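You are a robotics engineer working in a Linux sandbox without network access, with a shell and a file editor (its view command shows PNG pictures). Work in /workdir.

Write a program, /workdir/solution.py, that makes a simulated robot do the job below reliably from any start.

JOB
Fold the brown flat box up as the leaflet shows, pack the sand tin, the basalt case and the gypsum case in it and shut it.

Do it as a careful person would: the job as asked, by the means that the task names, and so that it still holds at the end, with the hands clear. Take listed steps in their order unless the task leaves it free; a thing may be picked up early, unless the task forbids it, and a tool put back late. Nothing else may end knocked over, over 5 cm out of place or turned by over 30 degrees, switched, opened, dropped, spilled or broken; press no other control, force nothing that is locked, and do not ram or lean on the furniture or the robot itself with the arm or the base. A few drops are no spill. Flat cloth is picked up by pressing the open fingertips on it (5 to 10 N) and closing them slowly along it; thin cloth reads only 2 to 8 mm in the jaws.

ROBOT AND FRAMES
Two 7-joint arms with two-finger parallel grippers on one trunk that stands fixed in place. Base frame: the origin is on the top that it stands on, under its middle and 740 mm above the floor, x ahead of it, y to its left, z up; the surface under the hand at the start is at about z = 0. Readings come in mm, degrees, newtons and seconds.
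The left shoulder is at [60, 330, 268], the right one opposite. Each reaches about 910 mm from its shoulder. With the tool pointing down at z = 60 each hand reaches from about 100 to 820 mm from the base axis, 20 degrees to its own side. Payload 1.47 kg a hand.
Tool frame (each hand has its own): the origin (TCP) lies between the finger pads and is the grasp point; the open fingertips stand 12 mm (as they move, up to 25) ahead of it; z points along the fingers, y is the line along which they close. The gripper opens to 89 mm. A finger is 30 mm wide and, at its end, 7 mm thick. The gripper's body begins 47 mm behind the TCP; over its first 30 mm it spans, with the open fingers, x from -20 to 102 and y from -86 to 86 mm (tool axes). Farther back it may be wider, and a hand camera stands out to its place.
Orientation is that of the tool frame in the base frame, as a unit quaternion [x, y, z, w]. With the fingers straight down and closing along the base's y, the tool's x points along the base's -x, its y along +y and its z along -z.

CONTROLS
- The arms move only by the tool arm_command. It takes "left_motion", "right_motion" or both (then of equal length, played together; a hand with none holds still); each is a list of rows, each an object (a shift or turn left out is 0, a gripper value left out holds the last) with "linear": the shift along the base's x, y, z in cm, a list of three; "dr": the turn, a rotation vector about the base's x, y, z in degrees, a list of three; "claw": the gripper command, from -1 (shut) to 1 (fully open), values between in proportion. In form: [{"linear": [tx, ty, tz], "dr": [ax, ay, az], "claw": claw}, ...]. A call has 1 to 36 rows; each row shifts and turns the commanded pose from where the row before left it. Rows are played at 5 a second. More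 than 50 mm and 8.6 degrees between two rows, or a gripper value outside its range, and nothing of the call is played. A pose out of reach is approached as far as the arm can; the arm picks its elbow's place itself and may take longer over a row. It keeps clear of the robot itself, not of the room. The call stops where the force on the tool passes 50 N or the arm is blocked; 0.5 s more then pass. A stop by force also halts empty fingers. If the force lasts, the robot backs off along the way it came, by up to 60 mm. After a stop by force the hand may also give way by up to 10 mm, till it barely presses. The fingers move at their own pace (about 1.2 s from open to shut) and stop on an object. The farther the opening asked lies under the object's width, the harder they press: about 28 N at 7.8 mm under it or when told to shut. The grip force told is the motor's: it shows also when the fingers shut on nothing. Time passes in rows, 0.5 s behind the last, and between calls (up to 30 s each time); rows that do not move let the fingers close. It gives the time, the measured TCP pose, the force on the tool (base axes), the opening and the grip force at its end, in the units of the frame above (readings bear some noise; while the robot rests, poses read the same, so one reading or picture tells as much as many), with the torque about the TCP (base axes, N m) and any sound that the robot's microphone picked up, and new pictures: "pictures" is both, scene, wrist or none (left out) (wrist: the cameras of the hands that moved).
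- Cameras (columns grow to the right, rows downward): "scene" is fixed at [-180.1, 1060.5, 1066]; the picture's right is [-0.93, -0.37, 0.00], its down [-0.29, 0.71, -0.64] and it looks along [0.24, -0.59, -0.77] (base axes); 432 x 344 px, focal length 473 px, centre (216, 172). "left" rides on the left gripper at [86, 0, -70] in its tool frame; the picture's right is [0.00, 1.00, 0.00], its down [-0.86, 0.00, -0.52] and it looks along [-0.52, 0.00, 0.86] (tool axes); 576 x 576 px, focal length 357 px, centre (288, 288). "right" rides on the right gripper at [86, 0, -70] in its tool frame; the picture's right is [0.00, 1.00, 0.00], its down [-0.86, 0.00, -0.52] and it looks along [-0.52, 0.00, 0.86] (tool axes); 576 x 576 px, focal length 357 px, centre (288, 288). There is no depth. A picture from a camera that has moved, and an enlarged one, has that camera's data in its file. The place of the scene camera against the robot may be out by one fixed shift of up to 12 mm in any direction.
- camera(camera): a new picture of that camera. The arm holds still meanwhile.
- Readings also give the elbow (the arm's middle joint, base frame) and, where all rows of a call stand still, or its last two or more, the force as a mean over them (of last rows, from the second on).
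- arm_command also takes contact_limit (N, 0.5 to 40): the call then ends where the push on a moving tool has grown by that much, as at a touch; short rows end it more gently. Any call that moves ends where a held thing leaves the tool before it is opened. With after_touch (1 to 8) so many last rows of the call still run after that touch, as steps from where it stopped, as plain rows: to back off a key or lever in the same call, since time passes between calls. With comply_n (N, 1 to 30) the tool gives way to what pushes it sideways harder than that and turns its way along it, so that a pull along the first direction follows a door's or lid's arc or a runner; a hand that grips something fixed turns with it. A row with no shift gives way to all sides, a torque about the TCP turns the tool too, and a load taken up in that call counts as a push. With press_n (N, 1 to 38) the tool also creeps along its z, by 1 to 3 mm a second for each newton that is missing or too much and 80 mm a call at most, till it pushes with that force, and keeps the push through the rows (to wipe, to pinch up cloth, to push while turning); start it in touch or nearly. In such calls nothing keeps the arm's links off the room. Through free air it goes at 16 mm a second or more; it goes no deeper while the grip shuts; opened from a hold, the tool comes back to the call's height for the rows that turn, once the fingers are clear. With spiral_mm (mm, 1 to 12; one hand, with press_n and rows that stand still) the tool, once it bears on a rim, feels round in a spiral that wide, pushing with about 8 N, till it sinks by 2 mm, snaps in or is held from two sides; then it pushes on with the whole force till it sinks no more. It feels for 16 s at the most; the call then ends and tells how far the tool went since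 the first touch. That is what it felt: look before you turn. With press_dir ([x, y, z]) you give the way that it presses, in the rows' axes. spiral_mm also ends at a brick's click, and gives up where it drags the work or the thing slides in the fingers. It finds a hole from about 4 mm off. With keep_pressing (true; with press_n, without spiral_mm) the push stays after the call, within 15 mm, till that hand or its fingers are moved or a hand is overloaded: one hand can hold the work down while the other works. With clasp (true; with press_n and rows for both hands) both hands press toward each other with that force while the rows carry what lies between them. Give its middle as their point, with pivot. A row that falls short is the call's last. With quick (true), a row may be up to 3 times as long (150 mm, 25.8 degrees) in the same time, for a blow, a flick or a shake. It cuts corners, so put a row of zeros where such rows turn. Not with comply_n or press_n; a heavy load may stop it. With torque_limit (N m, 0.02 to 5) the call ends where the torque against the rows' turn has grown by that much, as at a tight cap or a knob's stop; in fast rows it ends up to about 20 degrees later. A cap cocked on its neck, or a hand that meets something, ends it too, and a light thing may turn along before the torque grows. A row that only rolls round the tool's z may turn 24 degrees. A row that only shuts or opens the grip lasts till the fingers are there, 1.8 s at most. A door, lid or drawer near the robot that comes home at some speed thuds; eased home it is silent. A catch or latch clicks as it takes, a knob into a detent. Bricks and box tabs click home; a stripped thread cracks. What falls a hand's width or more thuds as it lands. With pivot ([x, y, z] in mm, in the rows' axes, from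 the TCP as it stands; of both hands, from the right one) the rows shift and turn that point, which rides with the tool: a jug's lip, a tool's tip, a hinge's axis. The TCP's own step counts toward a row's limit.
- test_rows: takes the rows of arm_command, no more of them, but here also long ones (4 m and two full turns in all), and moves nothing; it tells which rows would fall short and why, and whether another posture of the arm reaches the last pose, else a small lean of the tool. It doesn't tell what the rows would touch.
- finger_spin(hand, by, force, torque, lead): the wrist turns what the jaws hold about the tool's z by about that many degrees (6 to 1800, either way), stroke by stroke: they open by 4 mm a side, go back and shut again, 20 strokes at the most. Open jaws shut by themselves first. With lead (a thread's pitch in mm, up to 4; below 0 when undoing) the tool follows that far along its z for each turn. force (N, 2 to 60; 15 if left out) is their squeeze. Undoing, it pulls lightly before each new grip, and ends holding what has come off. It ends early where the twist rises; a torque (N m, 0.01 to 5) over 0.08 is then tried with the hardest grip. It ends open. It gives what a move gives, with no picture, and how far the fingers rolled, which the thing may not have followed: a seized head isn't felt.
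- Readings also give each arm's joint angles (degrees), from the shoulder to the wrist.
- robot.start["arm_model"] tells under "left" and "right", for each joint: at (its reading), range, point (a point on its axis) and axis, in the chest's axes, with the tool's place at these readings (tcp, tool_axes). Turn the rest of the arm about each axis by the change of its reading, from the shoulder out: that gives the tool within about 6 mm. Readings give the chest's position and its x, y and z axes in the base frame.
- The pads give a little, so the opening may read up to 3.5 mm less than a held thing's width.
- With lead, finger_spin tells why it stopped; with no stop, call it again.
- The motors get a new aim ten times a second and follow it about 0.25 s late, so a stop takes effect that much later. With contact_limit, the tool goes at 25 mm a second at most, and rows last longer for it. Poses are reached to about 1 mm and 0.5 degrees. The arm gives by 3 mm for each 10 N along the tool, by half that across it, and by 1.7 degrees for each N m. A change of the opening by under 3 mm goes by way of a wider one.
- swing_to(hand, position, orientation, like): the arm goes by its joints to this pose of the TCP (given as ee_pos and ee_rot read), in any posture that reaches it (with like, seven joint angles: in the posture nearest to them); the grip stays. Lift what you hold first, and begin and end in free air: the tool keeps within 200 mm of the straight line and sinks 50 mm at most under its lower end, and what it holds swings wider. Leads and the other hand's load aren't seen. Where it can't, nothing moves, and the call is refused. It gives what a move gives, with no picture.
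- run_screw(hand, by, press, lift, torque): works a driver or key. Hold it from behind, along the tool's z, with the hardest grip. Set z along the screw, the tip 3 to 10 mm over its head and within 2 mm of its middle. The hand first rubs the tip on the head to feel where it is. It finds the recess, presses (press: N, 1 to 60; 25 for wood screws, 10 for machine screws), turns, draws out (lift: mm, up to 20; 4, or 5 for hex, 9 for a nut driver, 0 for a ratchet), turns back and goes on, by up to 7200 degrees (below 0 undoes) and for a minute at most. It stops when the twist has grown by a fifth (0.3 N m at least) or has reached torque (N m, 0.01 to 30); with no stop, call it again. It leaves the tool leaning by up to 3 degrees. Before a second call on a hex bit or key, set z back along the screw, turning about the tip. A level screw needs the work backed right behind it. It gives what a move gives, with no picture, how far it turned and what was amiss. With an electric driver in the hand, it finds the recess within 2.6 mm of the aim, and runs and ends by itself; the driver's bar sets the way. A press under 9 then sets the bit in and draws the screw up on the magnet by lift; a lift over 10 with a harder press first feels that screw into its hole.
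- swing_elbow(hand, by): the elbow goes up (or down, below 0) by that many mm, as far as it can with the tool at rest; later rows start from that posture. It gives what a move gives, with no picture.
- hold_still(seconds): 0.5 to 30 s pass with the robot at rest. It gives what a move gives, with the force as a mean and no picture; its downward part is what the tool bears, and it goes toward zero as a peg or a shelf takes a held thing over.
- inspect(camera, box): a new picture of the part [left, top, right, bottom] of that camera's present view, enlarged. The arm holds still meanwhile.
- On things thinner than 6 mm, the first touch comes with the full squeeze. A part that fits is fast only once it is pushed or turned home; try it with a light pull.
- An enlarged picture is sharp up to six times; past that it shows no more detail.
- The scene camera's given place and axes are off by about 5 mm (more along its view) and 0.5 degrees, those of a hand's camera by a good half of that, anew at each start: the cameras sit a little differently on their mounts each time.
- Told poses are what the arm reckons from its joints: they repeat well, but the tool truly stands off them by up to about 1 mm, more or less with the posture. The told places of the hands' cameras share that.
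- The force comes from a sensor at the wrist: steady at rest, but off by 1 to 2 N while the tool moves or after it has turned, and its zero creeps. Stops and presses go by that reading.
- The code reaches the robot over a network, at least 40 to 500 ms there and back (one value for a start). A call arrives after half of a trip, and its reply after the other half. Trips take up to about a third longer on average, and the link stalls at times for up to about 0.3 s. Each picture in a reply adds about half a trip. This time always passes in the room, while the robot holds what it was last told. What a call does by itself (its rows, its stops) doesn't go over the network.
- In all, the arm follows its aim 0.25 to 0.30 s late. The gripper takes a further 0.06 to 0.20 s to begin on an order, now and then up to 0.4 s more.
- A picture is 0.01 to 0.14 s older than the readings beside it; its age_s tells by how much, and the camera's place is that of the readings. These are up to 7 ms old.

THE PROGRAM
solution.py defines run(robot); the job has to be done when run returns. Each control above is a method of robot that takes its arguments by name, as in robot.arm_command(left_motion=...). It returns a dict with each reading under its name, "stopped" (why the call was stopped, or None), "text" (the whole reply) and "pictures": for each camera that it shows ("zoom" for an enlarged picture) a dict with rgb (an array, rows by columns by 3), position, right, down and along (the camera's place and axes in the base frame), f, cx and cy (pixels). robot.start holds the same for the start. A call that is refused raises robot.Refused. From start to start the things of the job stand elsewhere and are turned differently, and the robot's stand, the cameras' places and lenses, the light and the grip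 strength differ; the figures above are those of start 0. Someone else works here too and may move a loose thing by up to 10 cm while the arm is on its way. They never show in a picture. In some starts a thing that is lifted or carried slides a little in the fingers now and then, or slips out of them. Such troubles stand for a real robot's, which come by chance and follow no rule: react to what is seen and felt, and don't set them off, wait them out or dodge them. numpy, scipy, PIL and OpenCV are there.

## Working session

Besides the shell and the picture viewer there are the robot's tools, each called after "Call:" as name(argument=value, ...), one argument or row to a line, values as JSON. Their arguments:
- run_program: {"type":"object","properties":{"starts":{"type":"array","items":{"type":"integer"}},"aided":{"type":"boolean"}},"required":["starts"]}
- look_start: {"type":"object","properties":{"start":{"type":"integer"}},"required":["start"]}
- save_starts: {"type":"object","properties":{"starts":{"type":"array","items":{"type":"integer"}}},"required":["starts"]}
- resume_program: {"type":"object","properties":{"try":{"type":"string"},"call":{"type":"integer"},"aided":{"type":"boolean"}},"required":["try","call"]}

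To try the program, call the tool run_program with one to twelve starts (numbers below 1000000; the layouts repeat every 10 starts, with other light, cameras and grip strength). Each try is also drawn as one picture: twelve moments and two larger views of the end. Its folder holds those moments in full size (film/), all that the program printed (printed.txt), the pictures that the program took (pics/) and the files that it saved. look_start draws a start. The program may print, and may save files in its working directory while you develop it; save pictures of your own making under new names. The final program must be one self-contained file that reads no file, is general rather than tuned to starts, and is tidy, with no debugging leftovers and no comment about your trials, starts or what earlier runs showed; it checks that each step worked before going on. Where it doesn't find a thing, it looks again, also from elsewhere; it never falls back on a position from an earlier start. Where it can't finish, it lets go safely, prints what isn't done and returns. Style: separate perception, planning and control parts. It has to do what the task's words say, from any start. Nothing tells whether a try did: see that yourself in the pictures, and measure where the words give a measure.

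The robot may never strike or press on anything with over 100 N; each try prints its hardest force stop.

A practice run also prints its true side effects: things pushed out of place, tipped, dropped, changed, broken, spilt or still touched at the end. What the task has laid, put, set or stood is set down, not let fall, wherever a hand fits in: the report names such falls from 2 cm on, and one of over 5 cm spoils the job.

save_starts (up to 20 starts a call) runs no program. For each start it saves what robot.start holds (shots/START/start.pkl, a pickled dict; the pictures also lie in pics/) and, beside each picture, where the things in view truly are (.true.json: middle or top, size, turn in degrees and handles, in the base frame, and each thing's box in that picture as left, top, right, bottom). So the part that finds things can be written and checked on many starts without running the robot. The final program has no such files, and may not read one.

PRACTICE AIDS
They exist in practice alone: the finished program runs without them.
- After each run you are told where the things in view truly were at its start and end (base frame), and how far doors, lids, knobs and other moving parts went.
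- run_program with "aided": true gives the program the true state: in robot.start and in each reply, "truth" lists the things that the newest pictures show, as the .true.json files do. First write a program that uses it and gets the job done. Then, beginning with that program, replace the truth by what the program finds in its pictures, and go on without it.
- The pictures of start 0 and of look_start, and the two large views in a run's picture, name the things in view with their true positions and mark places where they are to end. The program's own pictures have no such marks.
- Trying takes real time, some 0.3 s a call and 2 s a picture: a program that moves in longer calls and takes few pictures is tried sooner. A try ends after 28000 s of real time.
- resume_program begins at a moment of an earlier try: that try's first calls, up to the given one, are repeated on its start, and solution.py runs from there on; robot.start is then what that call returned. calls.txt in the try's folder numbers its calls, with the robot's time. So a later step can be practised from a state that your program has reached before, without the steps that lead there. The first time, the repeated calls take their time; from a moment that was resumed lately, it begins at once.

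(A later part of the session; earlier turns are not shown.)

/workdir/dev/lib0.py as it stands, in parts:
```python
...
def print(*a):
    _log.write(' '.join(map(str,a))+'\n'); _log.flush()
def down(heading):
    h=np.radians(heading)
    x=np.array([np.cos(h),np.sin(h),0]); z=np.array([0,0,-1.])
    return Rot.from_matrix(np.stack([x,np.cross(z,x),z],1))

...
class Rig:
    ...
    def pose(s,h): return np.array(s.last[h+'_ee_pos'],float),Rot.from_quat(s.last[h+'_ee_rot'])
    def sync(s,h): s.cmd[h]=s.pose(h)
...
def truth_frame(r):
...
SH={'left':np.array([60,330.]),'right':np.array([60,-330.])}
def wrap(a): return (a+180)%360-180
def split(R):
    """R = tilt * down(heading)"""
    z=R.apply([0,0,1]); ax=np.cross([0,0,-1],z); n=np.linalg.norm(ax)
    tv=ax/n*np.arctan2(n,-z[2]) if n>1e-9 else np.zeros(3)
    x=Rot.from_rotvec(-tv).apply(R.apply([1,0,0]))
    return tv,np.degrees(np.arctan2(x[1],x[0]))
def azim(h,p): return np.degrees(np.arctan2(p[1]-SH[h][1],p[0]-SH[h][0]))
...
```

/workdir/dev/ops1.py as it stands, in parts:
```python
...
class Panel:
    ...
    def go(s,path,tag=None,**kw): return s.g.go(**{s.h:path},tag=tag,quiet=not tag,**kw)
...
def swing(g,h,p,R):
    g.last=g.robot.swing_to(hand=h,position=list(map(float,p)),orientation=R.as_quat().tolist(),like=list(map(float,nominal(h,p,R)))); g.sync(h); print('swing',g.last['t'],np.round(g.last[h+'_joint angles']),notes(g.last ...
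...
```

```bash
cd /workdir && for r in 022 023 024 026 027 028; do echo "== $r"; sed -n '/^def run/,$p' runs/${r}_start51/solution.py | cut -c1-200; done
```

```text
== 022
def run(robot):
    g,B=setup(robot)
    hold(g,'left',B.tip([60,-20,3],down(0),0),40)
    fold_flat(g,'right',B,(-91.5,-65),(-1,0),48,0,150)
== 023
def run(robot):
    g,B=setup(robot)
    hold(g,'left',B.tip([60,-20,3],down(0),0),40)
    B=fold_flat(g,'right',B,(-91.5,-65),(-1,0),48,0,160,shots=False)
    unhold(g,'left',80)
    travel(g,110,left=B.tip([0,150,90],down(90),0))
    travel(g,110,right=B.tip([150,-30,90],down(0),0))
    hold(g,'left',B.tip([-40,30,3],down(90),0),40)
    B=fold_flat(g,'right',B,(91.5,-20),(1,0),48,0,164,shots=False)
    unhold(g,'left',80)
    hold(g,'left',B.tip([0,170,3],down(90),0),15)
    B=fold_ear(g,'right',B,1,-1,0,160)
    B=fold_ear(g,'right',B,-1,-1,0,170)
    unhold(g,'left',80)
    hold(g,'right',B.tip([30,-170,3],down(0),0),15)
    B=fold_ear(g,'left',B,1,1,0,170)
    B=fold_ear(g,'left',B,-1,1,0,178)
    unhold(g,'right',80)
== 024
def run(robot):
    g,B=setup(robot)
    hold(g,'left',B.tip([60,-20,3],down(0),0),40)
    B=fold_flat(g,'right',B,(-91.5,-65),(-1,0),48,0,149,shots=False)
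    unhold(g,'left',80)
    travel(g,110,left=B.tip([0,150,90],down(90),0))
    travel(g,110,right=B.tip([150,-30,90],down(0),0))
    hold(g,'left',B.tip([-40,30,3],down(90),0),40)
    B=fold_flat(g,'right',B,(91.5,-20),(1,0),48,0,149,dwell=30,shots=False)
    unhold(g,'left',80)
    hold(g,'left',B.tip([0,170,3],down(90),0),15)
    B=fold_ear(g,'right',B,1,-1,0,168)
    B=fold_ear(g,'right',B,-1,-1,0,170)
    unhold(g,'left',80)
    hold(g,'right',B.tip([30,-170,3],down(0),0),15)
    B=fold_ear(g,'left',B,1,1,0,170)
    B=fold_ear(g,'left',B,-1,1,0,174)
    unhold(g,'right',80)
== 026
def run(robot):
    g,B=setup(robot)
    swing(g,'right',[280,-200,200],down(0)); swing(g,'left',[280,200,200],down(0))
    B=drag(g,'left',B,(212,-25),(0,190),90)
    hold(g,'left',B.tip([0,170,3],down(90),0),15)
    B=fold_ear(g,'right',B,-1,-1,0,170)
    unhold(g,'left',80)
    travel(g,130,right=B.tip([10,-220,90],down(-90),0))
    hold(g,'left',B.tip([-40,62,3],down(90),0),35)
    P=Panel(g,'right',B,(10,-96.4),(0,-1),99,-90)
    P.lift(11,38); P.shot('rest'); P.up(13); P.shot('up')
    c0=(-3.5,49)
    for aa in ((100,115,135),(150,162,172)):
        P.go([P.arc(38,a,off=5,ft=6.5,c0=c0,lam=0) for a in aa],'roll',step=5); P.shot(aa[-1])
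    for aa in ((172,182,195,210),(225,240),(252,265)):
        P.go([P.arc(33,a,off=5,ft=7.5,c0=c0,lam=0,back=30) for a in aa],'roll',step=5); P.shot(aa[-1])
== 027
def run(robot):
    g,B=setup(robot)
    swing(g,'right',[300,-400,200],down(0)); swing(g,'left',[280,200,200],down(0))
    h='left'
    for gap,lam,hd,n,step in ((0,0,90,18,6),(0,6,90,18,6),(70,0,90,18,6),(70,0,0,18,6),(89,0,90,18,6),(40,0,90,18,6),(70,6,90,18,6),(70,0,90,8,6),(70,0,90,18,12),(0,6,90,8,6)):
        for k in (0,1):
            d=np.array([0,1. if B.c[1]<-20 else -1.,0])
            R=lean(down(hd),(0,1),lam)
            P=B.tip([10,200,3+15*np.sin(np.radians(lam))],R,gap)
            travel(g,0,**{h:(P[0]+[0,0,3],P[1],P[2])}); g.go(**{h:(P[0]+[0,0,3],P[1],P[2])},pad=2,quiet=True)
            g.go(**{h:[(P[0]-Z,P[1]),]},step=1.5,quiet=True)
            g.go(**{h:loaded(g,h,P,-n*Z)},step=4,quiet=True)
            p0=g.pose(h)[0]
            r=g.go(**{h:loaded(g,h,(P[0]+d*100,P[1]),n*(.38*d-Z))},step=step,quiet=True); m=g.pose(h)[0]-p0
            unhold(g,h,20); B2=truth_frame(g.robot.camera(camera='scene'))
            print(gap,lam,hd,n,step,'F',r[h+'_force'],'gap',r[h+'_finger_gap'],'hand',np.round(m,1),'box',np.round(B2.c-B.c)[:2],round(B2.yaw-B.yaw,1)); B=B2
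== 028
def run(robot):
    g,B=setup(robot)
    swing(g,'right',[280,-200,200],down(0)); swing(g,'left',[280,200,200],down(0))
    B=drag(g,'left',B,(212,15),(0,190),90)
    hold(g,'left',B.tip([0,170,3],down(90),0),15)
    B=fold_ear(g,'right',B,-1,-1,0,170)
    unhold(g,'left',80)
    travel(g,130,right=B.tip([10,-220,90],down(-90),0))
    hold(g,'left',B.tip([-40,62,3],down(90),0),30)
    P=Panel(g,'right',B,(10,-96.4),(0,-1),99,-90)
    P.lift(11,38); P.shot('rest'); P.up(13); P.shot('up')
    c0=(-3.5,49)
    for aa in ((100,115,135),(150,162,172)):
        P.go([P.arc(38,a,off=5,ft=6.5,c0=c0,lam=0) for a in aa],'roll',step=5); P.shot(aa[-1])
    for aa in ((172,182,195,210),(225,240),(252,265)):
        P.go([P.arc(33,a,off=5,ft=7.5,c0=c0,lam=0,back=30) for a in aa],'roll',step=5); P.shot(aa[-1])
```

```bash
cd /workdir && cat > dev/e14.py <<'E'
import json
def polar(h,p,R):
    a=azim(h,p); return np.array([a,np.linalg.norm(np.array(p)[:2]-SH[h]),p[2],wrap(split(R)[1]-a)])
def unpolar(h,c):
    a=np.radians(c[0]); return (np.array([SH[h][0]+c[1]*np.cos(a),SH[h][1]+c[1]*np.sin(a),c[2]]),down(c[0]+c[3]))
def sweep(g,gap=None,n=None,**goals):
    P={}
    C={h:(polar(h,*g.cmd[h]),polar(h,v[:3],down(v[3]))) for h,v in goals.items()}
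    n=n or int(max(max(abs(b[0]-a[0]),abs(b[0]+b[3]-a[0]-a[3])) for a,b in C.values())/16+1)
    for h,(a,b) in C.items(): P[h]=[unpolar(h,a+(b-a)*s)+(gap,) for s in np.linspace(0,1,n+1)[1:]]
    r=g.go(quiet=True,**P)
    for h in goals: g.sync(h)
    return r
def run(robot):
    g=Rig(robot); B=truth_frame(robot.start)
    Q=lambda:print(g.last['t'],[np.round(g.last[h+'_joint angles']).astype(int).tolist() for h in SH])
    g.go(quiet=True,**{h:((g.cmd[h][0][0],g.cmd[h][0][1],420),None) for h in SH})
    def pics():
        Q()
        g.last=robot.arm_command(left_motion=[{}],right_motion=[{}],pictures='wrist')
    for x,y,z,hd in ((290,150,400,180),(290,230,400,180),(280,430,400,-135),(340,200,440,0),(340,430,440,-20)):
        sweep(g,left=(x,y,z,hd),right=(x,-y,z,-hd)); pics()
    rng=np.random.default_rng(int(robot.start['pictures']['scene']['rgb'].sum()))
    data=[]
    def rec(h):
        r=g.last; data.append(dict(h=h,q={k:r[k+'_joint angles'] for k in SH},p={k:r[k+'_ee_pos'] for k in SH},R={k:r[k+'_ee_rot'] for k in SH},gap={k:r[k+'_finger_gap'] for k in SH},notes=g.notes,stopped=r['stopped'],t=r['t'],miss=miss))
        json.dump(data,open('data.json','w'))
    famB=abs(B.yaw)<90
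    def ok(h,p,hd): 
        c=polar(h,p,down(hd)); return 215<c[1]<690 and abs(c[3])<165
    if famB:
        while g.last['t']<520:
            sweep(g,gap=-1,left=(330,260,250,0),right=(330,-260,250,0))
            for h,s in (('left',1),('right',-1)):
                if abs(g.last[h+'_joint angles'][2])>15: swing(g,h,(330,s*260,250),down(0))
            while 1:
                c=np.array([rng.uniform(190,270),rng.uniform(-170,170)]); a=np.radians(rng.uniform(-25,205)); d=115*np.array([np.cos(a),np.sin(a)])
                T={'left':np.r_[c+d,rng.choice([70,90,130]),rng.uniform(-180,180)],'right':np.r_[c-d,rng.choice([70,90,130]),rng.uniform(-180,180)]}
                if all(ok(h,T[h][:3],T[h][3]) and T[h][0]>140 for h in T): break
            sweep(g,**T); Q()
            for k in range(5):
                h=rng.choice(list(SH)); o='left' if h=='right' else 'right'
                p=g.pose(h)[0]; d=g.pose(o)[0]-p; d[2]=0; D=np.linalg.norm(d); d/=D
                t=p+d*(D-40); g.go(quiet=True,**{h:(t,None)}); miss=float(np.linalg.norm(g.pose(h)[0]-t)); g.sync(h); rec(h)
                p=g.pose(h)[0]; hd0=split(g.pose(h)[1])[1]
                for _ in range(20):
                    t=p-d*70+np.cross(Z,d)*rng.uniform(-70,70); t[2]=rng.choice([70,90,130]); hd=hd0+rng.uniform(-35,35)
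                    if ok(h,t,hd) and t[0]>130 and abs(polar(h,t,down(hd))[3]-polar(h,p,down(hd0))[3])<90: g.go(quiet=True,**{h:(t,down(hd))}); g.sync(h); break
    else:
        while g.last['t']<400:
            sweep(g,gap=-1,left=(280,300,400,0),right=(280,-300,400,0))
            h=rng.choice(list(SH)); s=1 if h=='left' else -1
            if abs(g.last[h+'_joint angles'][2])>15: swing(g,h,(280,s*300,400),down(0))
            sweep(g,**{h:(170,s*100,380,0)})
            for k in range(5):
                while 1:
                    goal=np.array([[0,0],[0,0],[0,0],[60,-s*330]][rng.integers(4)],float)
                    a=np.radians(rng.uniform(-100,100)); t=np.r_[goal+185*np.array([np.cos(a),np.sin(a)]),rng.choice([55,55,75,110,160,220])]; hd=rng.uniform(-180,180)
                    if ok(h,t,hd) and np.linalg.norm(t[:2])>150 and t[0]<190: break
                sweep(g,**{h:(180,t[1]*.8,t[2],hd)}); sweep(g,**{h:np.r_[t,hd]})
                p=g.pose(h)[0]; t=np.r_[goal+(p[:2]-goal)*.3,p[2]]
                g.go(quiet=True,**{h:(t,None)}); miss=float(np.linalg.norm(g.pose(h)[0]-t)); g.sync(h); rec(h)
                g.go(quiet=True,**{h:[(p,None),((180,p[1]*.8,p[2]),None)]}); g.sync(h)
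            sweep(g,**{h:(170,s*100,380,0)})
E
cat dev/lib0.py dev/ops1.py dev/e14.py > solution.py
```

```text
(no output)
```

Call:
run_program(
  starts=[0,1,2,3,4,5,6,7,8,9,11,13],
  aided=true,
)

```text
start 0: the program ran to its end; ended at 440 s after 199 calls; force stops 0; side effects: none; picture: runs/050_start0/film.png
truly, at the start (base frame, mm): brown flat box middle [269.0, 303.0, 2.0], turned 173.0 degrees; sand tin middle [100.0, 551.0, 10.0], turned -158.0 degrees; brown flat box inside top [269.0, 301.0, 3.0], turned 173.0 degrees; basalt case middle [302.0, 534.0, 10.0], turned -99.0 degrees; gypsum case middle [-1.0, 476.0, 10.0], turned -138.0 degrees; brown flat box left lid wing middle [344.0, 52.0, 2.0], turned to 0.0 degrees (shut 90.0, open 0.0); brown flat box left back ear middle [368.0, 169.0, 2.0], turned to 0.0 degrees (shut 90.0, open 0.0); brown flat box inner wall middle [291.0, 477.0, 2.0], turned to -0.0 degrees (shut 90.0, open 0.0); brown flat box lid middle [239.0, 69.0, 2.0], turned to 0.0 degrees (shut 90.0, open 0.0); brown flat box wall top middle [288.0, 450.0, 2.0], turned to -0.0 degrees (shut 90.0, open 0.0); box leaflet middle [515.0, 279.0, 133.0], turned -91.0 degrees; brown flat box left front ear middle [399.0, 410.0, 2.0], turned to -0.0 degrees (shut 90.0, open 0.0); brown flat box front wall middle [284.0, 423.0, 2.0], turned to -0.0 degrees (shut 90.0, open 0.0); brown flat box lid flap middle [225.0, -42.0, 2.0], turned to 0.0 degrees (shut 90.0, open 0.0); brown flat box back wall middle [254.0, 183.0, 2.0], turned to -0.0 degrees (shut 90.0, open 0.0); brown flat box right front ear middle [170.0, 439.0, 2.0], turned to 0.0 degrees (shut 90.0, open 0.0)
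truly, at the end (base frame, mm): brown flat box middle [269.0, 303.0, 2.0], turned 173.0 degrees; sand tin middle [100.0, 551.0, 10.0], turned -158.0 degrees; brown flat box inside top [269.0, 301.0, 3.0], turned 173.0 degrees; basalt case middle [302.0, 534.0, 10.0], turned -99.0 degrees; gypsum case middle [-1.0, 476.0, 10.0], turned -138.0 degrees; brown flat box lid flap middle [225.0, -42.0, 2.0], turned to 0.0 degrees (shut 90.0, open 0.0); box leaflet middle [515.0, 279.0, 133.0], turned -91.0 degrees; brown flat box left side middle [384.0, 288.0, 2.0], turned to 0.0 degrees (shut 90.0, open 0.0); brown flat box back wall middle [254.0, 183.0, 2.0], turned to -0.0 degrees (shut 90.0, open 0.0); brown flat box front wall middle [284.0, 423.0, 2.0], turned to -0.0 degrees (shut 90.0, open 0.0); brown flat box right side middle [154.0, 318.0, 2.0], turned to 0.0 degrees (shut 90.0, open 0.0); brown flat box lid middle [239.0, 69.0, 2.0], turned to 0.0 degrees (shut 90.0, open 0.0); brown flat box right lid wing middle [134.0, 79.0, 2.0], turned to 0.0 degrees (shut 90.0, open 0.0); brown flat box wall top middle [288.0, 450.0, 2.0], turned to -0.0 degrees (shut 90.0, open 0.0); brown flat box left back ear middle [368.0, 169.0, 2.0], turned to 0.0 degrees (shut 90.0, open 0.0); brown flat box left front ear middle [399.0, 410.0, 2.0], turned to -0.0 degrees (shut 90.0, open 0.0)
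truly, parts that move: brown flat box left lid wing turns from 90 (shut) to 0 (open) degrees: 0 at the start, 0 to 0 on the way, 0 at the end; brown flat box left back ear turns from 90 (shut) to 0 (open) degrees: 0 at the start, 0 to 0 on the way, 0 at the end; brown flat box inner wall turns from 90 (shut) to 0 (open) degrees: -0 at the start, -0 to -0 on the way, -0 at the end; brown flat box lid turns from 90 (shut) to 0 (open) degrees: 0 at the start, 0 to 0 on the way, 0 at the end; brown flat box wall top turns from 90 (shut) to 0 (open) degrees: -0 at the start, -0 to -0 on the way, -0 at the end; brown flat box left front ear turns from 90 (shut) to 0 (open) degrees: -0 at the start, -0 to -0 on the way, -0 at the end; brown flat box front wall turns from 90 (shut) to 0 (open) degrees: -0 at the start, -0 to -0 on the way, -0 at the end; brown flat box lid flap turns from 90 (shut) to 0 (open) degrees: 0 at the start, 0 to 0 on the way, 0 at the end

start 1: the program ran to its end; ended at 536 s after 304 calls; force stops 25, the hardest at 198 N; side effects: pressed on the robot itself with the arm or base; picture: runs/050_start1/film.png
truly, at the start (base frame, mm): brown flat box middle [97.0, 167.0, 2.0], turned 4.0 degrees; sand tin middle [22.0, -116.0, 10.0], turned -17.0 degrees; brown flat box inside top [97.0, 169.0, 3.0], turned 4.0 degrees; basalt case middle [232.0, -152.0, 10.0], turned 60.0 degrees; gypsum case middle [121.0, -150.0, 10.0], turned 87.0 degrees; brown flat box right back ear middle [204.0, 295.0, 2.0], turned to 0.0 degrees (shut 90.0, open 0.0); brown flat box right side middle [213.0, 176.0, 2.0], turned to 0.0 degrees (shut 90.0, open 0.0); brown flat box right lid wing middle [185.0, 414.0, 2.0], turned to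 0.0 degrees (shut 90.0, open 0.0); brown flat box right front ear middle [221.0, 53.0, 2.0], turned to -0.0 degrees (shut 90.0, open 0.0); brown flat box back wall middle [88.0, 288.0, 2.0], turned to -0.0 degrees (shut 90.0, open 0.0); brown flat box inner wall middle [110.0, -7.0, 2.0], turned to 0.0 degrees (shut 90.0, open 0.0); brown flat box lid middle [80.0, 403.0, 2.0], turned to 0.0 degrees (shut 90.0, open 0.0); brown flat box wall top middle [108.0, 19.0, 2.0], turned to -0.0 degrees (shut 90.0, open 0.0)
truly, at the end (base frame, mm): brown flat box middle [97.0, 167.0, 2.0], turned 4.0 degrees; sand tin middle [22.0, -116.0, 10.0], turned -17.0 degrees; brown flat box inside top [97.0, 169.0, 3.0], turned 4.0 degrees; basalt case middle [232.0, -152.0, 10.0], turned 60.0 degrees; gypsum case middle [121.0, -150.0, 10.0], turned 87.0 degrees; brown flat box wall top middle [108.0, 19.0, 2.0], turned to -0.0 degrees (shut 90.0, open 0.0); brown flat box front wall middle [106.0, 47.0, 2.0], turned to -0.0 degrees (shut 90.0, open 0.0); brown flat box inner wall middle [110.0, -7.0, 2.0], turned to 0.0 degrees (shut 90.0, open 0.0); brown flat box right front ear middle [221.0, 53.0, 2.0], turned to -0.0 degrees (shut 90.0, open 0.0); brown flat box left front ear middle [-9.0, 37.0, 2.0], turned to -0.0 degrees (shut 90.0, open 0.0); brown flat box right side middle [213.0, 176.0, 2.0], turned to 0.0 degrees (shut 90.0, open 0.0); brown flat box left side middle [-18.0, 159.0, 2.0], turned to 0.0 degrees (shut 90.0, open 0.0); brown flat box back wall middle [88.0, 288.0, 2.0], turned to -0.0 degrees (shut 90.0, open 0.0); brown flat box right back ear middle [204.0, 295.0, 2.0], turned to 0.0 degrees (shut 90.0, open 0.0); brown flat box left back ear middle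 [-27.0, 279.0, 2.0], turned to 0.0 degrees (shut 90.0, open 0.0); box leaflet middle [-222.0, 188.0, 133.0], turned 93.0 degrees
truly, parts that move: brown flat box right back ear turns from 90 (shut) to 0 (open) degrees: 0 at the start, 0 to 0 on the way, 0 at the end; brown flat box right side turns from 90 (shut) to 0 (open) degrees: 0 at the start, 0 to 0 on the way, 0 at the end; brown flat box right lid wing turns from 90 (shut) to 0 (open) degrees: 0 at the start, 0 to 0 on the way, 0 at the end; brown flat box right front ear turns from 90 (shut) to 0 (open) degrees: -0 at the start, -0 to -0 on the way, -0 at the end; brown flat box back wall turns from 90 (shut) to 0 (open) degrees: -0 at the start, -0 to -0 on the way, -0 at the end; brown flat box inner wall turns from 90 (shut) to 0 (open) degrees: 0 at the start, 0 to 0 on the way, 0 at the end; brown flat box lid turns from 90 (shut) to 0 (open) degrees: 0 at the start, 0 to 0 on the way, 0 at the end; brown flat box wall top turns from 90 (shut) to 0 (open) degrees: -0 at the start, -0 to -0 on the way, -0 at the end

start 2: the program ran to its end; ended at 419 s after 197 calls; force stops 0; side effects: none; picture: runs/050_start2/film.png
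truly, at the start (base frame, mm): brown flat box middle [127.0, -156.0, 2.0], turned 176.0 degrees; sand tin middle [253.0, 82.0, 10.0], turned -75.0 degrees; brown flat box inside top [127.0, -158.0, 3.0], turned 176.0 degrees; basalt case middle [144.0, 137.0, 10.0], turned 160.0 degrees; gypsum case middle [148.0, 239.0, 10.0], turned 36.0 degrees; box leaflet middle [420.0, -145.0, 133.0], turned -85.0 degrees; brown flat box left side middle [242.0, -165.0, 2.0], turned to 0.0 degrees (shut 90.0, open 0.0); brown flat box left front ear middle [251.0, -43.0, 2.0], turned to -0.0 degrees (shut 90.0, open 0.0); brown flat box left back ear middle [233.0, -285.0, 2.0], turned to 0.0 degrees (shut 90.0, open 0.0); brown flat box front wall middle [136.0, -36.0, 2.0], turned to -0.0 degrees (shut 90.0, open 0.0); brown flat box wall top middle [138.0, -9.0, 2.0], turned to -0.0 degrees (shut 90.0, open 0.0); brown flat box inner wall middle [140.0, 18.0, 2.0], turned to 0.0 degrees (shut 90.0, open 0.0); brown flat box back wall middle [118.0, -277.0, 2.0], turned to -0.0 degrees (shut 90.0, open 0.0)
truly, at the end (base frame, mm): brown flat box middle [127.0, -156.0, 2.0], turned 176.0 degrees; sand tin middle [253.0, 82.0, 10.0], turned -75.0 degrees; brown flat box inside top [127.0, -158.0, 3.0], turned 176.0 degrees; basalt case middle [144.0, 137.0, 10.0], turned 160.0 degrees; gypsum case middle [148.0, 239.0, 10.0], turned 36.0 degrees; box leaflet middle [420.0, -145.0, 133.0], turned -85.0 degrees; brown flat box inner wall middle [140.0, 18.0, 2.0], turned to 0.0 degrees (shut 90.0, open 0.0); brown flat box wall top middle [138.0, -9.0, 2.0], turned to -0.0 degrees (shut 90.0, open 0.0); brown flat box left back ear middle [233.0, -285.0, 2.0], turned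 to 0.0 degrees (shut 90.0, open 0.0); brown flat box front wall middle [136.0, -36.0, 2.0], turned to -0.0 degrees (shut 90.0, open 0.0); brown flat box left front ear middle [251.0, -43.0, 2.0], turned to -0.0 degrees (shut 90.0, open 0.0); brown flat box left lid wing middle [215.0, -403.0, 2.0], turned to 0.0 degrees (shut 90.0, open 0.0); brown flat box left side middle [242.0, -165.0, 2.0], turned to 0.0 degrees (shut 90.0, open 0.0); brown flat box right front ear middle [21.0, -26.0, 2.0], turned to -0.0 degrees (shut 90.0, open 0.0); brown flat box back wall middle [118.0, -277.0, 2.0], turned to -0.0 degrees (shut 90.0, open 0.0); brown flat box lid middle [109.0, -392.0, 2.0], turned to 0.0 degrees (shut 90.0, open 0.0)
truly, parts that move: brown flat box left side turns from 90 (shut) to 0 (open) degrees: 0 at the start, 0 to 0 on the way, 0 at the end; brown flat box left front ear turns from 90 (shut) to 0 (open) degrees: -0 at the start, -0 to -0 on the way, -0 at the end; brown flat box left back ear turns from 90 (shut) to 0 (open) degrees: 0 at the start, 0 to 0 on the way, 0 at the end; brown flat box front wall turns from 90 (shut) to 0 (open) degrees: -0 at the start, -0 to -0 on the way, -0 at the end; brown flat box wall top turns from 90 (shut) to 0 (open) degrees: -0 at the start, -0 to -0 on the way, -0 at the end; brown flat box inner wall turns from 90 (shut) to 0 (open) degrees: 0 at the start, 0 to 0 on the way, 0 at the end; brown flat box back wall turns from 90 (shut) to 0 (open) degrees: -0 at the start, -0 to -0 on the way, -0 at the end; brown flat box left lid wing turns from 90 (shut) to 0 (open) degrees: 0 at the start, 0 to 0 on the way, 0 at the end

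start 3: the program ran to its end; ended at 537 s after 261 calls; force stops 15, the hardest at 69 N; side effects: none; picture: runs/050_start3/film.png
truly, at the start (base frame, mm): brown flat box middle [132.0, 162.0, 2.0], turned 1.0 degrees; sand tin middle [191.0, -115.0, 10.0], turned -119.0 degrees; brown flat box inside top [132.0, 164.0, 3.0], turned 1.0 degrees; basalt case middle [180.0, -216.0, 10.0], turned -114.0 degrees; gypsum case middle [45.0, -111.0, 10.0], turned -90.0 degrees; brown flat box right front ear middle [249.0, 41.0, 2.0], turned to -0.0 degrees (shut 90.0, open 0.0); brown flat box right back ear middle [246.0, 284.0, 2.0], turned to 0.0 degrees (shut 90.0, open 0.0); brown flat box right lid wing middle [235.0, 403.0, 2.0], turned to 0.0 degrees (shut 90.0, open 0.0); brown flat box inner wall middle [134.0, -13.0, 2.0], turned to 0.0 degrees (shut 90.0, open 0.0); brown flat box right side middle [248.0, 164.0, 2.0], turned to 0.0 degrees (shut 90.0, open 0.0); brown flat box wall top middle [134.0, 14.0, 2.0], turned to -0.0 degrees (shut 90.0, open 0.0)
truly, at the end (base frame, mm): brown flat box middle [132.0, 162.0, 2.0], turned 1.0 degrees; sand tin middle [191.0, -115.0, 10.0], turned -119.0 degrees; brown flat box inside top [132.0, 164.0, 3.0], turned 1.0 degrees; basalt case middle [180.0, -216.0, 10.0], turned -114.0 degrees; gypsum case middle [45.0, -111.0, 10.0], turned -90.0 degrees; brown flat box front wall middle [133.0, 42.0, 2.0], turned to -0.0 degrees (shut 90.0, open 0.0); brown flat box wall top middle [134.0, 14.0, 2.0], turned to -0.0 degrees (shut 90.0, open 0.0); brown flat box inner wall middle [134.0, -13.0, 2.0], turned to 0.0 degrees (shut 90.0, open 0.0); brown flat box right side middle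 [248.0, 164.0, 2.0], turned to 0.0 degrees (shut 90.0, open 0.0); brown flat box right front ear middle [249.0, 41.0, 2.0], turned to -0.0 degrees (shut 90.0, open 0.0); brown flat box left front ear middle [18.0, 39.0, 2.0], turned to -0.0 degrees (shut 90.0, open 0.0); brown flat box right back ear middle [246.0, 284.0, 2.0], turned to 0.0 degrees (shut 90.0, open 0.0); brown flat box left side middle [16.0, 161.0, 2.0], turned to 0.0 degrees (shut 90.0, open 0.0); brown flat box back wall middle [131.0, 283.0, 2.0], turned to -0.0 degrees (shut 90.0, open 0.0); brown flat box right lid wing middle [235.0, 403.0, 2.0], turned to 0.0 degrees (shut 90.0, open 0.0); brown flat box left back ear middle [15.0, 281.0, 2.0], turned to 0.0 degrees (shut 90.0, open 0.0)
truly, parts that move: brown flat box right front ear turns from 90 (shut) to 0 (open) degrees: -0 at the start, -0 to -0 on the way, -0 at the end; brown flat box right back ear turns from 90 (shut) to 0 (open) degrees: 0 at the start, 0 to 0 on the way, 0 at the end; brown flat box right lid wing turns from 90 (shut) to 0 (open) degrees: 0 at the start, 0 to 0 on the way, 0 at the end; brown flat box inner wall turns from 90 (shut) to 0 (open) degrees: 0 at the start, 0 to 0 on the way, 0 at the end; brown flat box right side turns from 90 (shut) to 0 (open) degrees: 0 at the start, 0 to 0 on the way, 0 at the end; brown flat box wall top turns from 90 (shut) to 0 (open) degrees: -0 at the start, -0 to -0 on the way, -0 at the end; brown flat box back wall turns from 90 (shut) to 0 (open) degrees: -0 at the start, -0 to -0 on the way, -0 at the end; brown flat box lid turns from 90 (shut) to 0 (open) degrees: 0 at the start, 0 to 0 on the way, 0 at the end

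start 4: the program ran to its end; ended at 431 s after 202 calls; force stops 0; side effects: none; picture: runs/050_start4/film.png
truly, at the start (base frame, mm): brown flat box middle [160.0, -158.0, 2.0], turned -177.0 degrees; sand tin middle [330.0, 105.0, 10.0], turned -166.0 degrees; brown flat box inside top [160.0, -159.0, 3.0], turned -177.0 degrees; basalt case middle [28.0, 143.0, 10.0], turned -15.0 degrees; gypsum case middle [178.0, 167.0, 10.0], turned 160.0 degrees; box leaflet middle [456.0, -292.0, 133.0], turned -92.0 degrees; brown flat box left side middle [275.0, -151.0, 2.0], turned to 0.0 degrees (shut 90.0, open 0.0); brown flat box left front ear middle [268.0, -29.0, 2.0], turned to -0.0 degrees (shut 90.0, open 0.0); brown flat box left back ear middle [282.0, -271.0, 2.0], turned to 0.0 degrees (shut 90.0, open 0.0); brown flat box front wall middle [153.0, -37.0, 2.0], turned to -0.0 degrees (shut 90.0, open 0.0); brown flat box left lid wing middle [279.0, -391.0, 2.0], turned to 0.0 degrees (shut 90.0, open 0.0); brown flat box back wall middle [166.0, -278.0, 2.0], turned to -0.0 degrees (shut 90.0, open 0.0); brown flat box wall top middle [151.0, -10.0, 2.0], turned to -0.0 degrees (shut 90.0, open 0.0); brown flat box inner wall middle [150.0, 17.0, 2.0], turned to 0.0 degrees (shut 90.0, open 0.0); brown flat box lid middle [173.0, -394.0, 2.0], turned to 0.0 degrees (shut 90.0, open 0.0)
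truly, at the end (base frame, mm): brown flat box middle [160.0, -158.0, 2.0], turned -177.0 degrees; sand tin middle [330.0, 105.0, 10.0], turned -166.0 degrees; brown flat box inside top [160.0, -159.0, 3.0], turned -177.0 degrees; basalt case middle [28.0, 143.0, 10.0], turned -15.0 degrees; gypsum case middle [178.0, 167.0, 10.0], turned 160.0 degrees; brown flat box front wall middle [153.0, -37.0, 2.0], turned to -0.0 degrees (shut 90.0, open 0.0); brown flat box wall top middle [151.0, -10.0, 2.0], turned to -0.0 degrees (shut 90.0, open 0.0); brown flat box left side middle [275.0, -151.0, 2.0], turned to 0.0 degrees (shut 90.0, open 0.0); brown flat box inner wall middle [150.0, 17.0, 2.0], turned to 0.0 degrees (shut 90.0, open 0.0); brown flat box left front ear middle [268.0, -29.0, 2.0], turned to -0.0 degrees (shut 90.0, open 0.0); brown flat box right side middle [44.0, -164.0, 2.0], turned to 0.0 degrees (shut 90.0, open 0.0); brown flat box right front ear middle [37.0, -42.0, 2.0], turned to -0.0 degrees (shut 90.0, open 0.0); brown flat box back wall middle [166.0, -278.0, 2.0], turned to -0.0 degrees (shut 90.0, open 0.0); brown flat box left back ear middle [282.0, -271.0, 2.0], turned to 0.0 degrees (shut 90.0, open 0.0); brown flat box right back ear middle [51.0, -284.0, 2.0], turned to 0.0 degrees (shut 90.0, open 0.0); box leaflet middle [456.0, -292.0, 133.0], turned -92.0 degrees
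truly, parts that move: brown flat box left side turns from 90 (shut) to 0 (open) degrees: 0 at the start, 0 to 0 on the way, 0 at the end; brown flat box left front ear turns from 90 (shut) to 0 (open) degrees: -0 at the start, -0 to -0 on the way, -0 at the end; brown flat box left back ear turns from 90 (shut) to 0 (open) degrees: 0 at the start, 0 to 0 on the way, 0 at the end; brown flat box front wall turns from 90 (shut) to 0 (open) degrees: -0 at the start, -0 to -0 on the way, -0 at the end; brown flat box left lid wing turns from 90 (shut) to 0 (open) degrees: 0 at the start, 0 to 0 on the way, 0 at the end; brown flat box back wall turns from 90 (shut) to 0 (open) degrees: -0 at the start, -0 to -0 on the way, -0 at the end; brown flat box wall top turns from 90 (shut) to 0 (open) degrees: -0 at the start, -0 to -0 on the way, -0 at the end; brown flat box inner wall turns from 90 (shut) to 0 (open) degrees: 0 at the start, 0 to 0 on the way, 0 at the end

start 5: the program ran to its end; ended at 447 s after 226 calls; force stops 0; side effects: none; picture: runs/050_start5/film.png
truly, at the start (base frame, mm): brown flat box middle [163.0, -128.0, 2.0], turned 172.0 degrees; brown flat box inside top [163.0, -130.0, 3.0], turned 172.0 degrees; basalt case middle [345.0, 206.0, 10.0], turned 99.0 degrees; gypsum case middle [327.0, 106.0, 10.0], turned 52.0 degrees; box leaflet middle [403.0, -230.0, 133.0], turned -94.0 degrees; brown flat box left back ear middle [260.0, -264.0, 2.0], turned to 0.0 degrees (shut 90.0, open 0.0); brown flat box left front ear middle [295.0, -23.0, 2.0], turned to -0.0 degrees (shut 90.0, open 0.0); brown flat box inner wall middle [188.0, 45.0, 2.0], turned to 0.0 degrees (shut 90.0, open 0.0); brown flat box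 front wall middle [180.0, -9.0, 2.0], turned to -0.0 degrees (shut 90.0, open 0.0); brown flat box left lid wing middle [234.0, -380.0, 2.0], turned to 0.0 degrees (shut 90.0, open 0.0); brown flat box back wall middle [146.0, -248.0, 2.0], turned to -0.0 degrees (shut 90.0, open 0.0)
truly, at the end (base frame, mm): brown flat box middle [163.0, -128.0, 2.0], turned 172.0 degrees; sand tin middle [197.0, 151.0, 10.0], turned 133.0 degrees; brown flat box inside top [163.0, -130.0, 3.0], turned 172.0 degrees; basalt case middle [345.0, 206.0, 10.0], turned 99.0 degrees; gypsum case middle [327.0, 106.0, 10.0], turned 52.0 degrees; brown flat box front wall middle [180.0, -9.0, 2.0], turned to -0.0 degrees (shut 90.0, open 0.0); box leaflet middle [403.0, -230.0, 133.0], turned -94.0 degrees; brown flat box left side middle [277.0, -145.0, 2.0], turned to 0.0 degrees (shut 90.0, open 0.0); brown flat box wall top middle [184.0, 18.0, 2.0], turned to -0.0 degrees (shut 90.0, open 0.0); brown flat box right side middle [48.0, -112.0, 2.0], turned to 0.0 degrees (shut 90.0, open 0.0); brown flat box left front ear middle [295.0, -23.0, 2.0], turned to -0.0 degrees (shut 90.0, open 0.0); brown flat box inner wall middle [188.0, 45.0, 2.0], turned to 0.0 degrees (shut 90.0, open 0.0); brown flat box back wall middle [146.0, -248.0, 2.0], turned to -0.0 degrees (shut 90.0, open 0.0); brown flat box right front ear middle [66.0, 9.0, 2.0], turned to -0.0 degrees (shut 90.0, open 0.0); brown flat box left back ear middle [260.0, -264.0, 2.0], turned to 0.0 degrees (shut 90.0, open 0.0); brown flat box right back ear middle [32.0, -231.0, 2.0], turned to 0.0 degrees (shut 90.0, open 0.0)
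truly, parts that move: brown flat box left back ear turns from 90 (shut) to 0 (open) degrees: 0 at the start, 0 to 0 on the way, 0 at the end; brown flat box left front ear turns from 90 (shut) to 0 (open) degrees: -0 at the start, -0 to -0 on the way, -0 at the end; brown flat box inner wall turns from 90 (shut) to 0 (open) degrees: 0 at the start, 0 to 0 on the way, 0 at the end; brown flat box front wall turns from 90 (shut) to 0 (open) degrees: -0 at the start, -0 to -0 on the way, -0 at the end; brown flat box left lid wing turns from 90 (shut) to 0 (open) degrees: 0 at the start, 0 to 0 on the way, 0 at the end; brown flat box back wall turns from 90 (shut) to 0 (open) degrees: -0 at the start, -0 to -0 on the way, -0 at the end; brown flat box left side turns from 90 (shut) to 0 (open) degrees: 0 at the start, 0 to 0 on the way, 0 at the end; brown flat box wall top turns from 90 (shut) to 0 (open) degrees: -0 at the start, -0 to -0 on the way, -0 at the end

start 6: the program ran to its end; ended at 432 s after 196 calls; force stops 0; side effects: none; picture: runs/050_start6/film.png
truly, at the start (base frame, mm): brown flat box middle [211.0, -211.0, 2.0], turned -178.0 degrees; sand tin middle [123.0, 71.0, 10.0], turned 148.0 degrees; brown flat box inside top [211.0, -213.0, 3.0], turned -178.0 degrees; gypsum case middle [256.0, 53.0, 10.0], turned 83.0 degrees; box leaflet middle [470.0, -92.0, 133.0], turned -89.0 degrees; brown flat box left side middle [327.0, -208.0, 2.0], turned to 0.0 degrees (shut 90.0, open 0.0); brown flat box left front ear middle [323.0, -85.0, 2.0], turned to -0.0 degrees (shut 90.0, open 0.0); brown flat box left back ear middle [330.0, -328.0, 2.0], turned to 0.0 degrees (shut 90.0, open 0.0); brown flat box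 front wall middle [207.0, -91.0, 2.0], turned to -0.0 degrees (shut 90.0, open 0.0); brown flat box wall top middle [206.0, -63.0, 2.0], turned to -0.0 degrees (shut 90.0, open 0.0); brown flat box back wall middle [215.0, -332.0, 2.0], turned to -0.0 degrees (shut 90.0, open 0.0); brown flat box inner wall middle [206.0, -36.0, 2.0], turned to 0.0 degrees (shut 90.0, open 0.0); brown flat box left lid wing middle [324.0, -447.0, 2.0], turned to 0.0 degrees (shut 90.0, open 0.0); brown flat box right side middle [95.0, -215.0, 2.0], turned to 0.0 degrees (shut 90.0, open 0.0); brown flat box lid middle [219.0, -448.0, 2.0], turned to 0.0 degrees (shut 90.0, open 0.0); brown flat box right front ear middle [92.0, -93.0, 2.0], turned to -0.0 degrees (shut 90.0, open 0.0)
truly, at the end (base frame, mm): brown flat box middle [211.0, -211.0, 2.0], turned -178.0 degrees; sand tin middle [123.0, 71.0, 10.0], turned 148.0 degrees; brown flat box inside top [211.0, -213.0, 3.0], turned -178.0 degrees; basalt case middle [247.0, 237.0, 10.0], turned 125.0 degrees; gypsum case middle [256.0, 53.0, 10.0], turned 83.0 degrees; brown flat box left back ear middle [330.0, -328.0, 2.0], turned to 0.0 degrees (shut 90.0, open 0.0); brown flat box inner wall middle [206.0, -36.0, 2.0], turned to 0.0 degrees (shut 90.0, open 0.0); brown flat box back wall middle [215.0, -332.0, 2.0], turned to -0.0 degrees (shut 90.0, open 0.0); brown flat box left side middle [327.0, -208.0, 2.0], turned to 0.0 degrees (shut 90.0, open 0.0); brown flat box wall top middle [206.0, -63.0, 2.0], turned to -0.0 degrees (shut 90.0, open 0.0); box leaflet middle [470.0, -92.0, 133.0], turned -89.0 degrees; brown flat box front wall middle [207.0, -91.0, 2.0], turned to -0.0 degrees (shut 90.0, open 0.0);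 brown flat box left lid wing middle [324.0, -447.0, 2.0], turned to 0.0 degrees (shut 90.0, open 0.0); brown flat box lid middle [219.0, -448.0, 2.0], turned to 0.0 degrees (shut 90.0, open 0.0); brown flat box right front ear middle [92.0, -93.0, 2.0], turned to -0.0 degrees (shut 90.0, open 0.0); brown flat box right back ear middle [100.0, -335.0, 2.0], turned to 0.0 degrees (shut 90.0, open 0.0)
truly, parts that move: brown flat box left side turns from 90 (shut) to 0 (open) degrees: 0 at the start, 0 to 0 on the way, 0 at the end; brown flat box left front ear turns from 90 (shut) to 0 (open) degrees: -0 at the start, -0 to -0 on the way, -0 at the end; brown flat box left back ear turns from 90 (shut) to 0 (open) degrees: 0 at the start, 0 to 0 on the way, 0 at the end; brown flat box front wall turns from 90 (shut) to 0 (open) degrees: -0 at the start, -0 to -0 on the way, -0 at the end; brown flat box wall top turns from 90 (shut) to 0 (open) degrees: -0 at the start, -0 to -0 on the way, -0 at the end; brown flat box back wall turns from 90 (shut) to 0 (open) degrees: -0 at the start, -0 to -0 on the way, -0 at the end; brown flat box inner wall turns from 90 (shut) to 0 (open) degrees: 0 at the start, 0 to 0 on the way, 0 at the end; brown flat box left lid wing turns from 90 (shut) to 0 (open) degrees: 0 at the start, 0 to 0 on the way, 0 at the end

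start 7: the program ran to its end; ended at 440 s after 222 calls; force stops 0; side effects: none; picture: runs/050_start7/film.png
truly, at the start (base frame, mm): brown flat box middle [111.0, -160.0, 2.0], turned -178.0 degrees; sand tin middle [62.0, 203.0, 10.0], turned 41.0 degrees; brown flat box inside top [111.0, -162.0, 3.0], turned -178.0 degrees; basalt case middle [92.0, 103.0, 10.0], turned 75.0 degrees; box leaflet middle [438.0, -207.0, 133.0], turned -78.0 degrees; brown flat box left side middle [227.0, -156.0, 2.0], turned to 0.0 degrees (shut 90.0, open 0.0); brown flat box left front ear middle [222.0, -33.0, 2.0], turned to -0.0 degrees (shut 90.0, open 0.0); brown flat box left back ear middle [231.0, -276.0, 2.0], turned to 0.0 degrees (shut 90.0, open 0.0); brown flat box front wall middle [106.0, -39.0, 2.0], turned to -0.0 degrees (shut 90.0, open 0.0); brown flat box wall top middle [105.0, -12.0, 2.0], turned to -0.0 degrees (shut 90.0, open 0.0); brown flat box inner wall middle [104.0, 15.0, 2.0], turned to 0.0 degrees (shut 90.0, open 0.0); brown flat box back wall middle [116.0, -281.0, 2.0], turned to -0.0 degrees (shut 90.0, open 0.0)
truly, at the end (base frame, mm): brown flat box middle [111.0, -160.0, 2.0], turned -178.0 degrees; sand tin middle [62.0, 203.0, 10.0], turned 41.0 degrees; brown flat box inside top [111.0, -162.0, 3.0], turned -178.0 degrees; basalt case middle [92.0, 103.0, 10.0], turned 75.0 degrees; gypsum case middle [172.0, 257.0, 10.0], turned -92.0 degrees; box leaflet middle [438.0, -207.0, 133.0], turned -78.0 degrees; brown flat box inner wall middle [104.0, 15.0, 2.0], turned to 0.0 degrees (shut 90.0, open 0.0); brown flat box wall top middle [105.0, -12.0, 2.0], turned to -0.0 degrees (shut 90.0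, open 0.0); brown flat box left back ear middle [231.0, -276.0, 2.0], turned to 0.0 degrees (shut 90.0, open 0.0); brown flat box left front ear middle [222.0, -33.0, 2.0], turned to -0.0 degrees (shut 90.0, open 0.0); brown flat box front wall middle [106.0, -39.0, 2.0], turned to -0.0 degrees (shut 90.0, open 0.0); brown flat box left lid wing middle [226.0, -395.0, 2.0], turned to 0.0 degrees (shut 90.0, open 0.0); brown flat box left side middle [227.0, -156.0, 2.0], turned to 0.0 degrees (shut 90.0, open 0.0); brown flat box back wall middle [116.0, -281.0, 2.0], turned to -0.0 degrees (shut 90.0, open 0.0); brown flat box lid middle [120.0, -396.0, 2.0], turned to 0.0 degrees (shut 90.0, open 0.0); brown flat box right front ear middle [-9.0, -42.0, 2.0], turned to -0.0 degrees (shut 90.0, open 0.0)
truly, parts that move: brown flat box left side turns from 90 (shut) to 0 (open) degrees: 0 at the start, 0 to 0 on the way, 0 at the end; brown flat box left front ear turns from 90 (shut) to 0 (open) degrees: -0 at the start, -0 to -0 on the way, -0 at the end; brown flat box left back ear turns from 90 (shut) to 0 (open) degrees: 0 at the start, 0 to 0 on the way, 0 at the end; brown flat box front wall turns from 90 (shut) to 0 (open) degrees: -0 at the start, -0 to -0 on the way, -0 at the end; brown flat box wall top turns from 90 (shut) to 0 (open) degrees: -0 at the start, -0 to -0 on the way, -0 at the end; brown flat box inner wall turns from 90 (shut) to 0 (open) degrees: 0 at the start, 0 to 0 on the way, 0 at the end; brown flat box back wall turns from 90 (shut) to 0 (open) degrees: -0 at the start, -0 to -0 on the way, -0 at the end; brown flat box left lid wing turns from 90 (shut) to 0 (open) degrees: 0 at the start, 0 to 0 on the way, 0 at the end

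start 8: the program ran to its end; ended at 444 s after 177 calls; force stops 0; side effects: none; picture: runs/050_start8/film.png
truly, at the start (base frame, mm): brown flat box middle [246.0, -167.0, 2.0], turned -179.0 degrees; sand tin middle [15.0, 203.0, 10.0], turned 65.0 degrees; brown flat box inside top [246.0, -169.0, 3.0], turned -179.0 degrees; basalt case middle [39.0, 102.0, 10.0], turned 2.0 degrees; gypsum case middle [172.0, 249.0, 10.0], turned -56.0 degrees; box leaflet middle [483.0, -230.0, 133.0], turned -93.0 degrees; brown flat box left front ear middle [360.0, -43.0, 2.0], turned to -0.0 degrees (shut 90.0, open 0.0); brown flat box left side middle [362.0, -165.0, 2.0], turned to -0.0 degrees (shut 90.0, open 0.0); brown flat box wall top middle [244.0, -19.0, 2.0], turned to 0.0 degrees (shut 90.0, open 0.0); brown flat box front wall middle [244.0, -47.0, 2.0], turned to 0.0 degrees (shut 90.0, open 0.0); brown flat box inner wall middle [243.0, 8.0, 2.0], turned to 0.0 degrees (shut 90.0, open 0.0); brown flat box left back ear middle [364.0, -286.0, 2.0], turned to 0.0 degrees (shut 90.0, open 0.0); brown flat box right front ear middle [129.0, -47.0, 2.0], turned to 0.0 degrees (shut 90.0, open 0.0); brown flat box back wall middle [248.0, -288.0, 2.0], turned to -0.0 degrees (shut 90.0, open 0.0); brown flat box right side middle [131.0, -169.0, 2.0], turned to 0.0 degrees (shut 90.0, open 0.0)
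truly, at the end (base frame, mm): brown flat box middle [246.0, -167.0, 2.0], turned -179.0 degrees; sand tin middle [15.0, 203.0, 10.0], turned 65.0 degrees; brown flat box inside top [246.0, -169.0, 3.0], turned -179.0 degrees; basalt case middle [39.0, 102.0, 10.0], turned 2.0 degrees; gypsum case middle [172.0, 249.0, 10.0], turned -56.0 degrees; brown flat box right front ear middle [129.0, -47.0, 2.0], turned to 0.0 degrees (shut 90.0, open 0.0); brown flat box right side middle [131.0, -169.0, 2.0], turned to 0.0 degrees (shut 90.0, open 0.0); brown flat box front wall middle [244.0, -47.0, 2.0], turned to 0.0 degrees (shut 90.0, open 0.0); brown flat box wall top middle [244.0, -19.0, 2.0], turned to 0.0 degrees (shut 90.0, open 0.0); brown flat box inner wall middle [243.0, 8.0, 2.0], turned to 0.0 degrees (shut 90.0, open 0.0); brown flat box right back ear middle [133.0, -290.0, 2.0], turned to 0.0 degrees (shut 90.0, open 0.0); brown flat box left front ear middle [360.0, -43.0, 2.0], turned to -0.0 degrees (shut 90.0, open 0.0); brown flat box left side middle [362.0, -165.0, 2.0], turned to -0.0 degrees (shut 90.0, open 0.0); brown flat box back wall middle [248.0, -288.0, 2.0], turned to -0.0 degrees (shut 90.0, open 0.0); box leaflet middle [483.0, -230.0, 133.0], turned -93.0 degrees
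truly, parts that move: brown flat box left front ear turns from 90 (shut) to 0 (open) degrees: -0 at the start, -0 to -0 on the way, -0 at the end; brown flat box left side turns from 90 (shut) to 0 (open) degrees: -0 at the start, -0 to -0 on the way, -0 at the end; brown flat box wall top turns from 90 (shut) to 0 (open) degrees: 0 at the start, 0 to 0 on the way, 0 at the end; brown flat box front wall turns from 90 (shut) to 0 (open) degrees: 0 at the start, 0 to 0 on the way, 0 at the end; brown flat box inner wall turns from 90 (shut) to 0 (open) degrees: 0 at the start, 0 to 0 on the way, 0 at the end; brown flat box left back ear turns from 90 (shut) to 0 (open) degrees: 0 at the start, 0 to 0 on the way, 0 at the end; brown flat box right front ear turns from 90 (shut) to 0 (open) degrees: 0 at the start, 0 to 0 on the way, 0 at the end; brown flat box back wall turns from 90 (shut) to 0 (open) degrees: -0 at the start, -0 to -0 on the way, -0 at the end

start 9: the program ran to its end; ended at 412 s after 181 calls; force stops 0; side effects: none; picture: runs/050_start9/film.png
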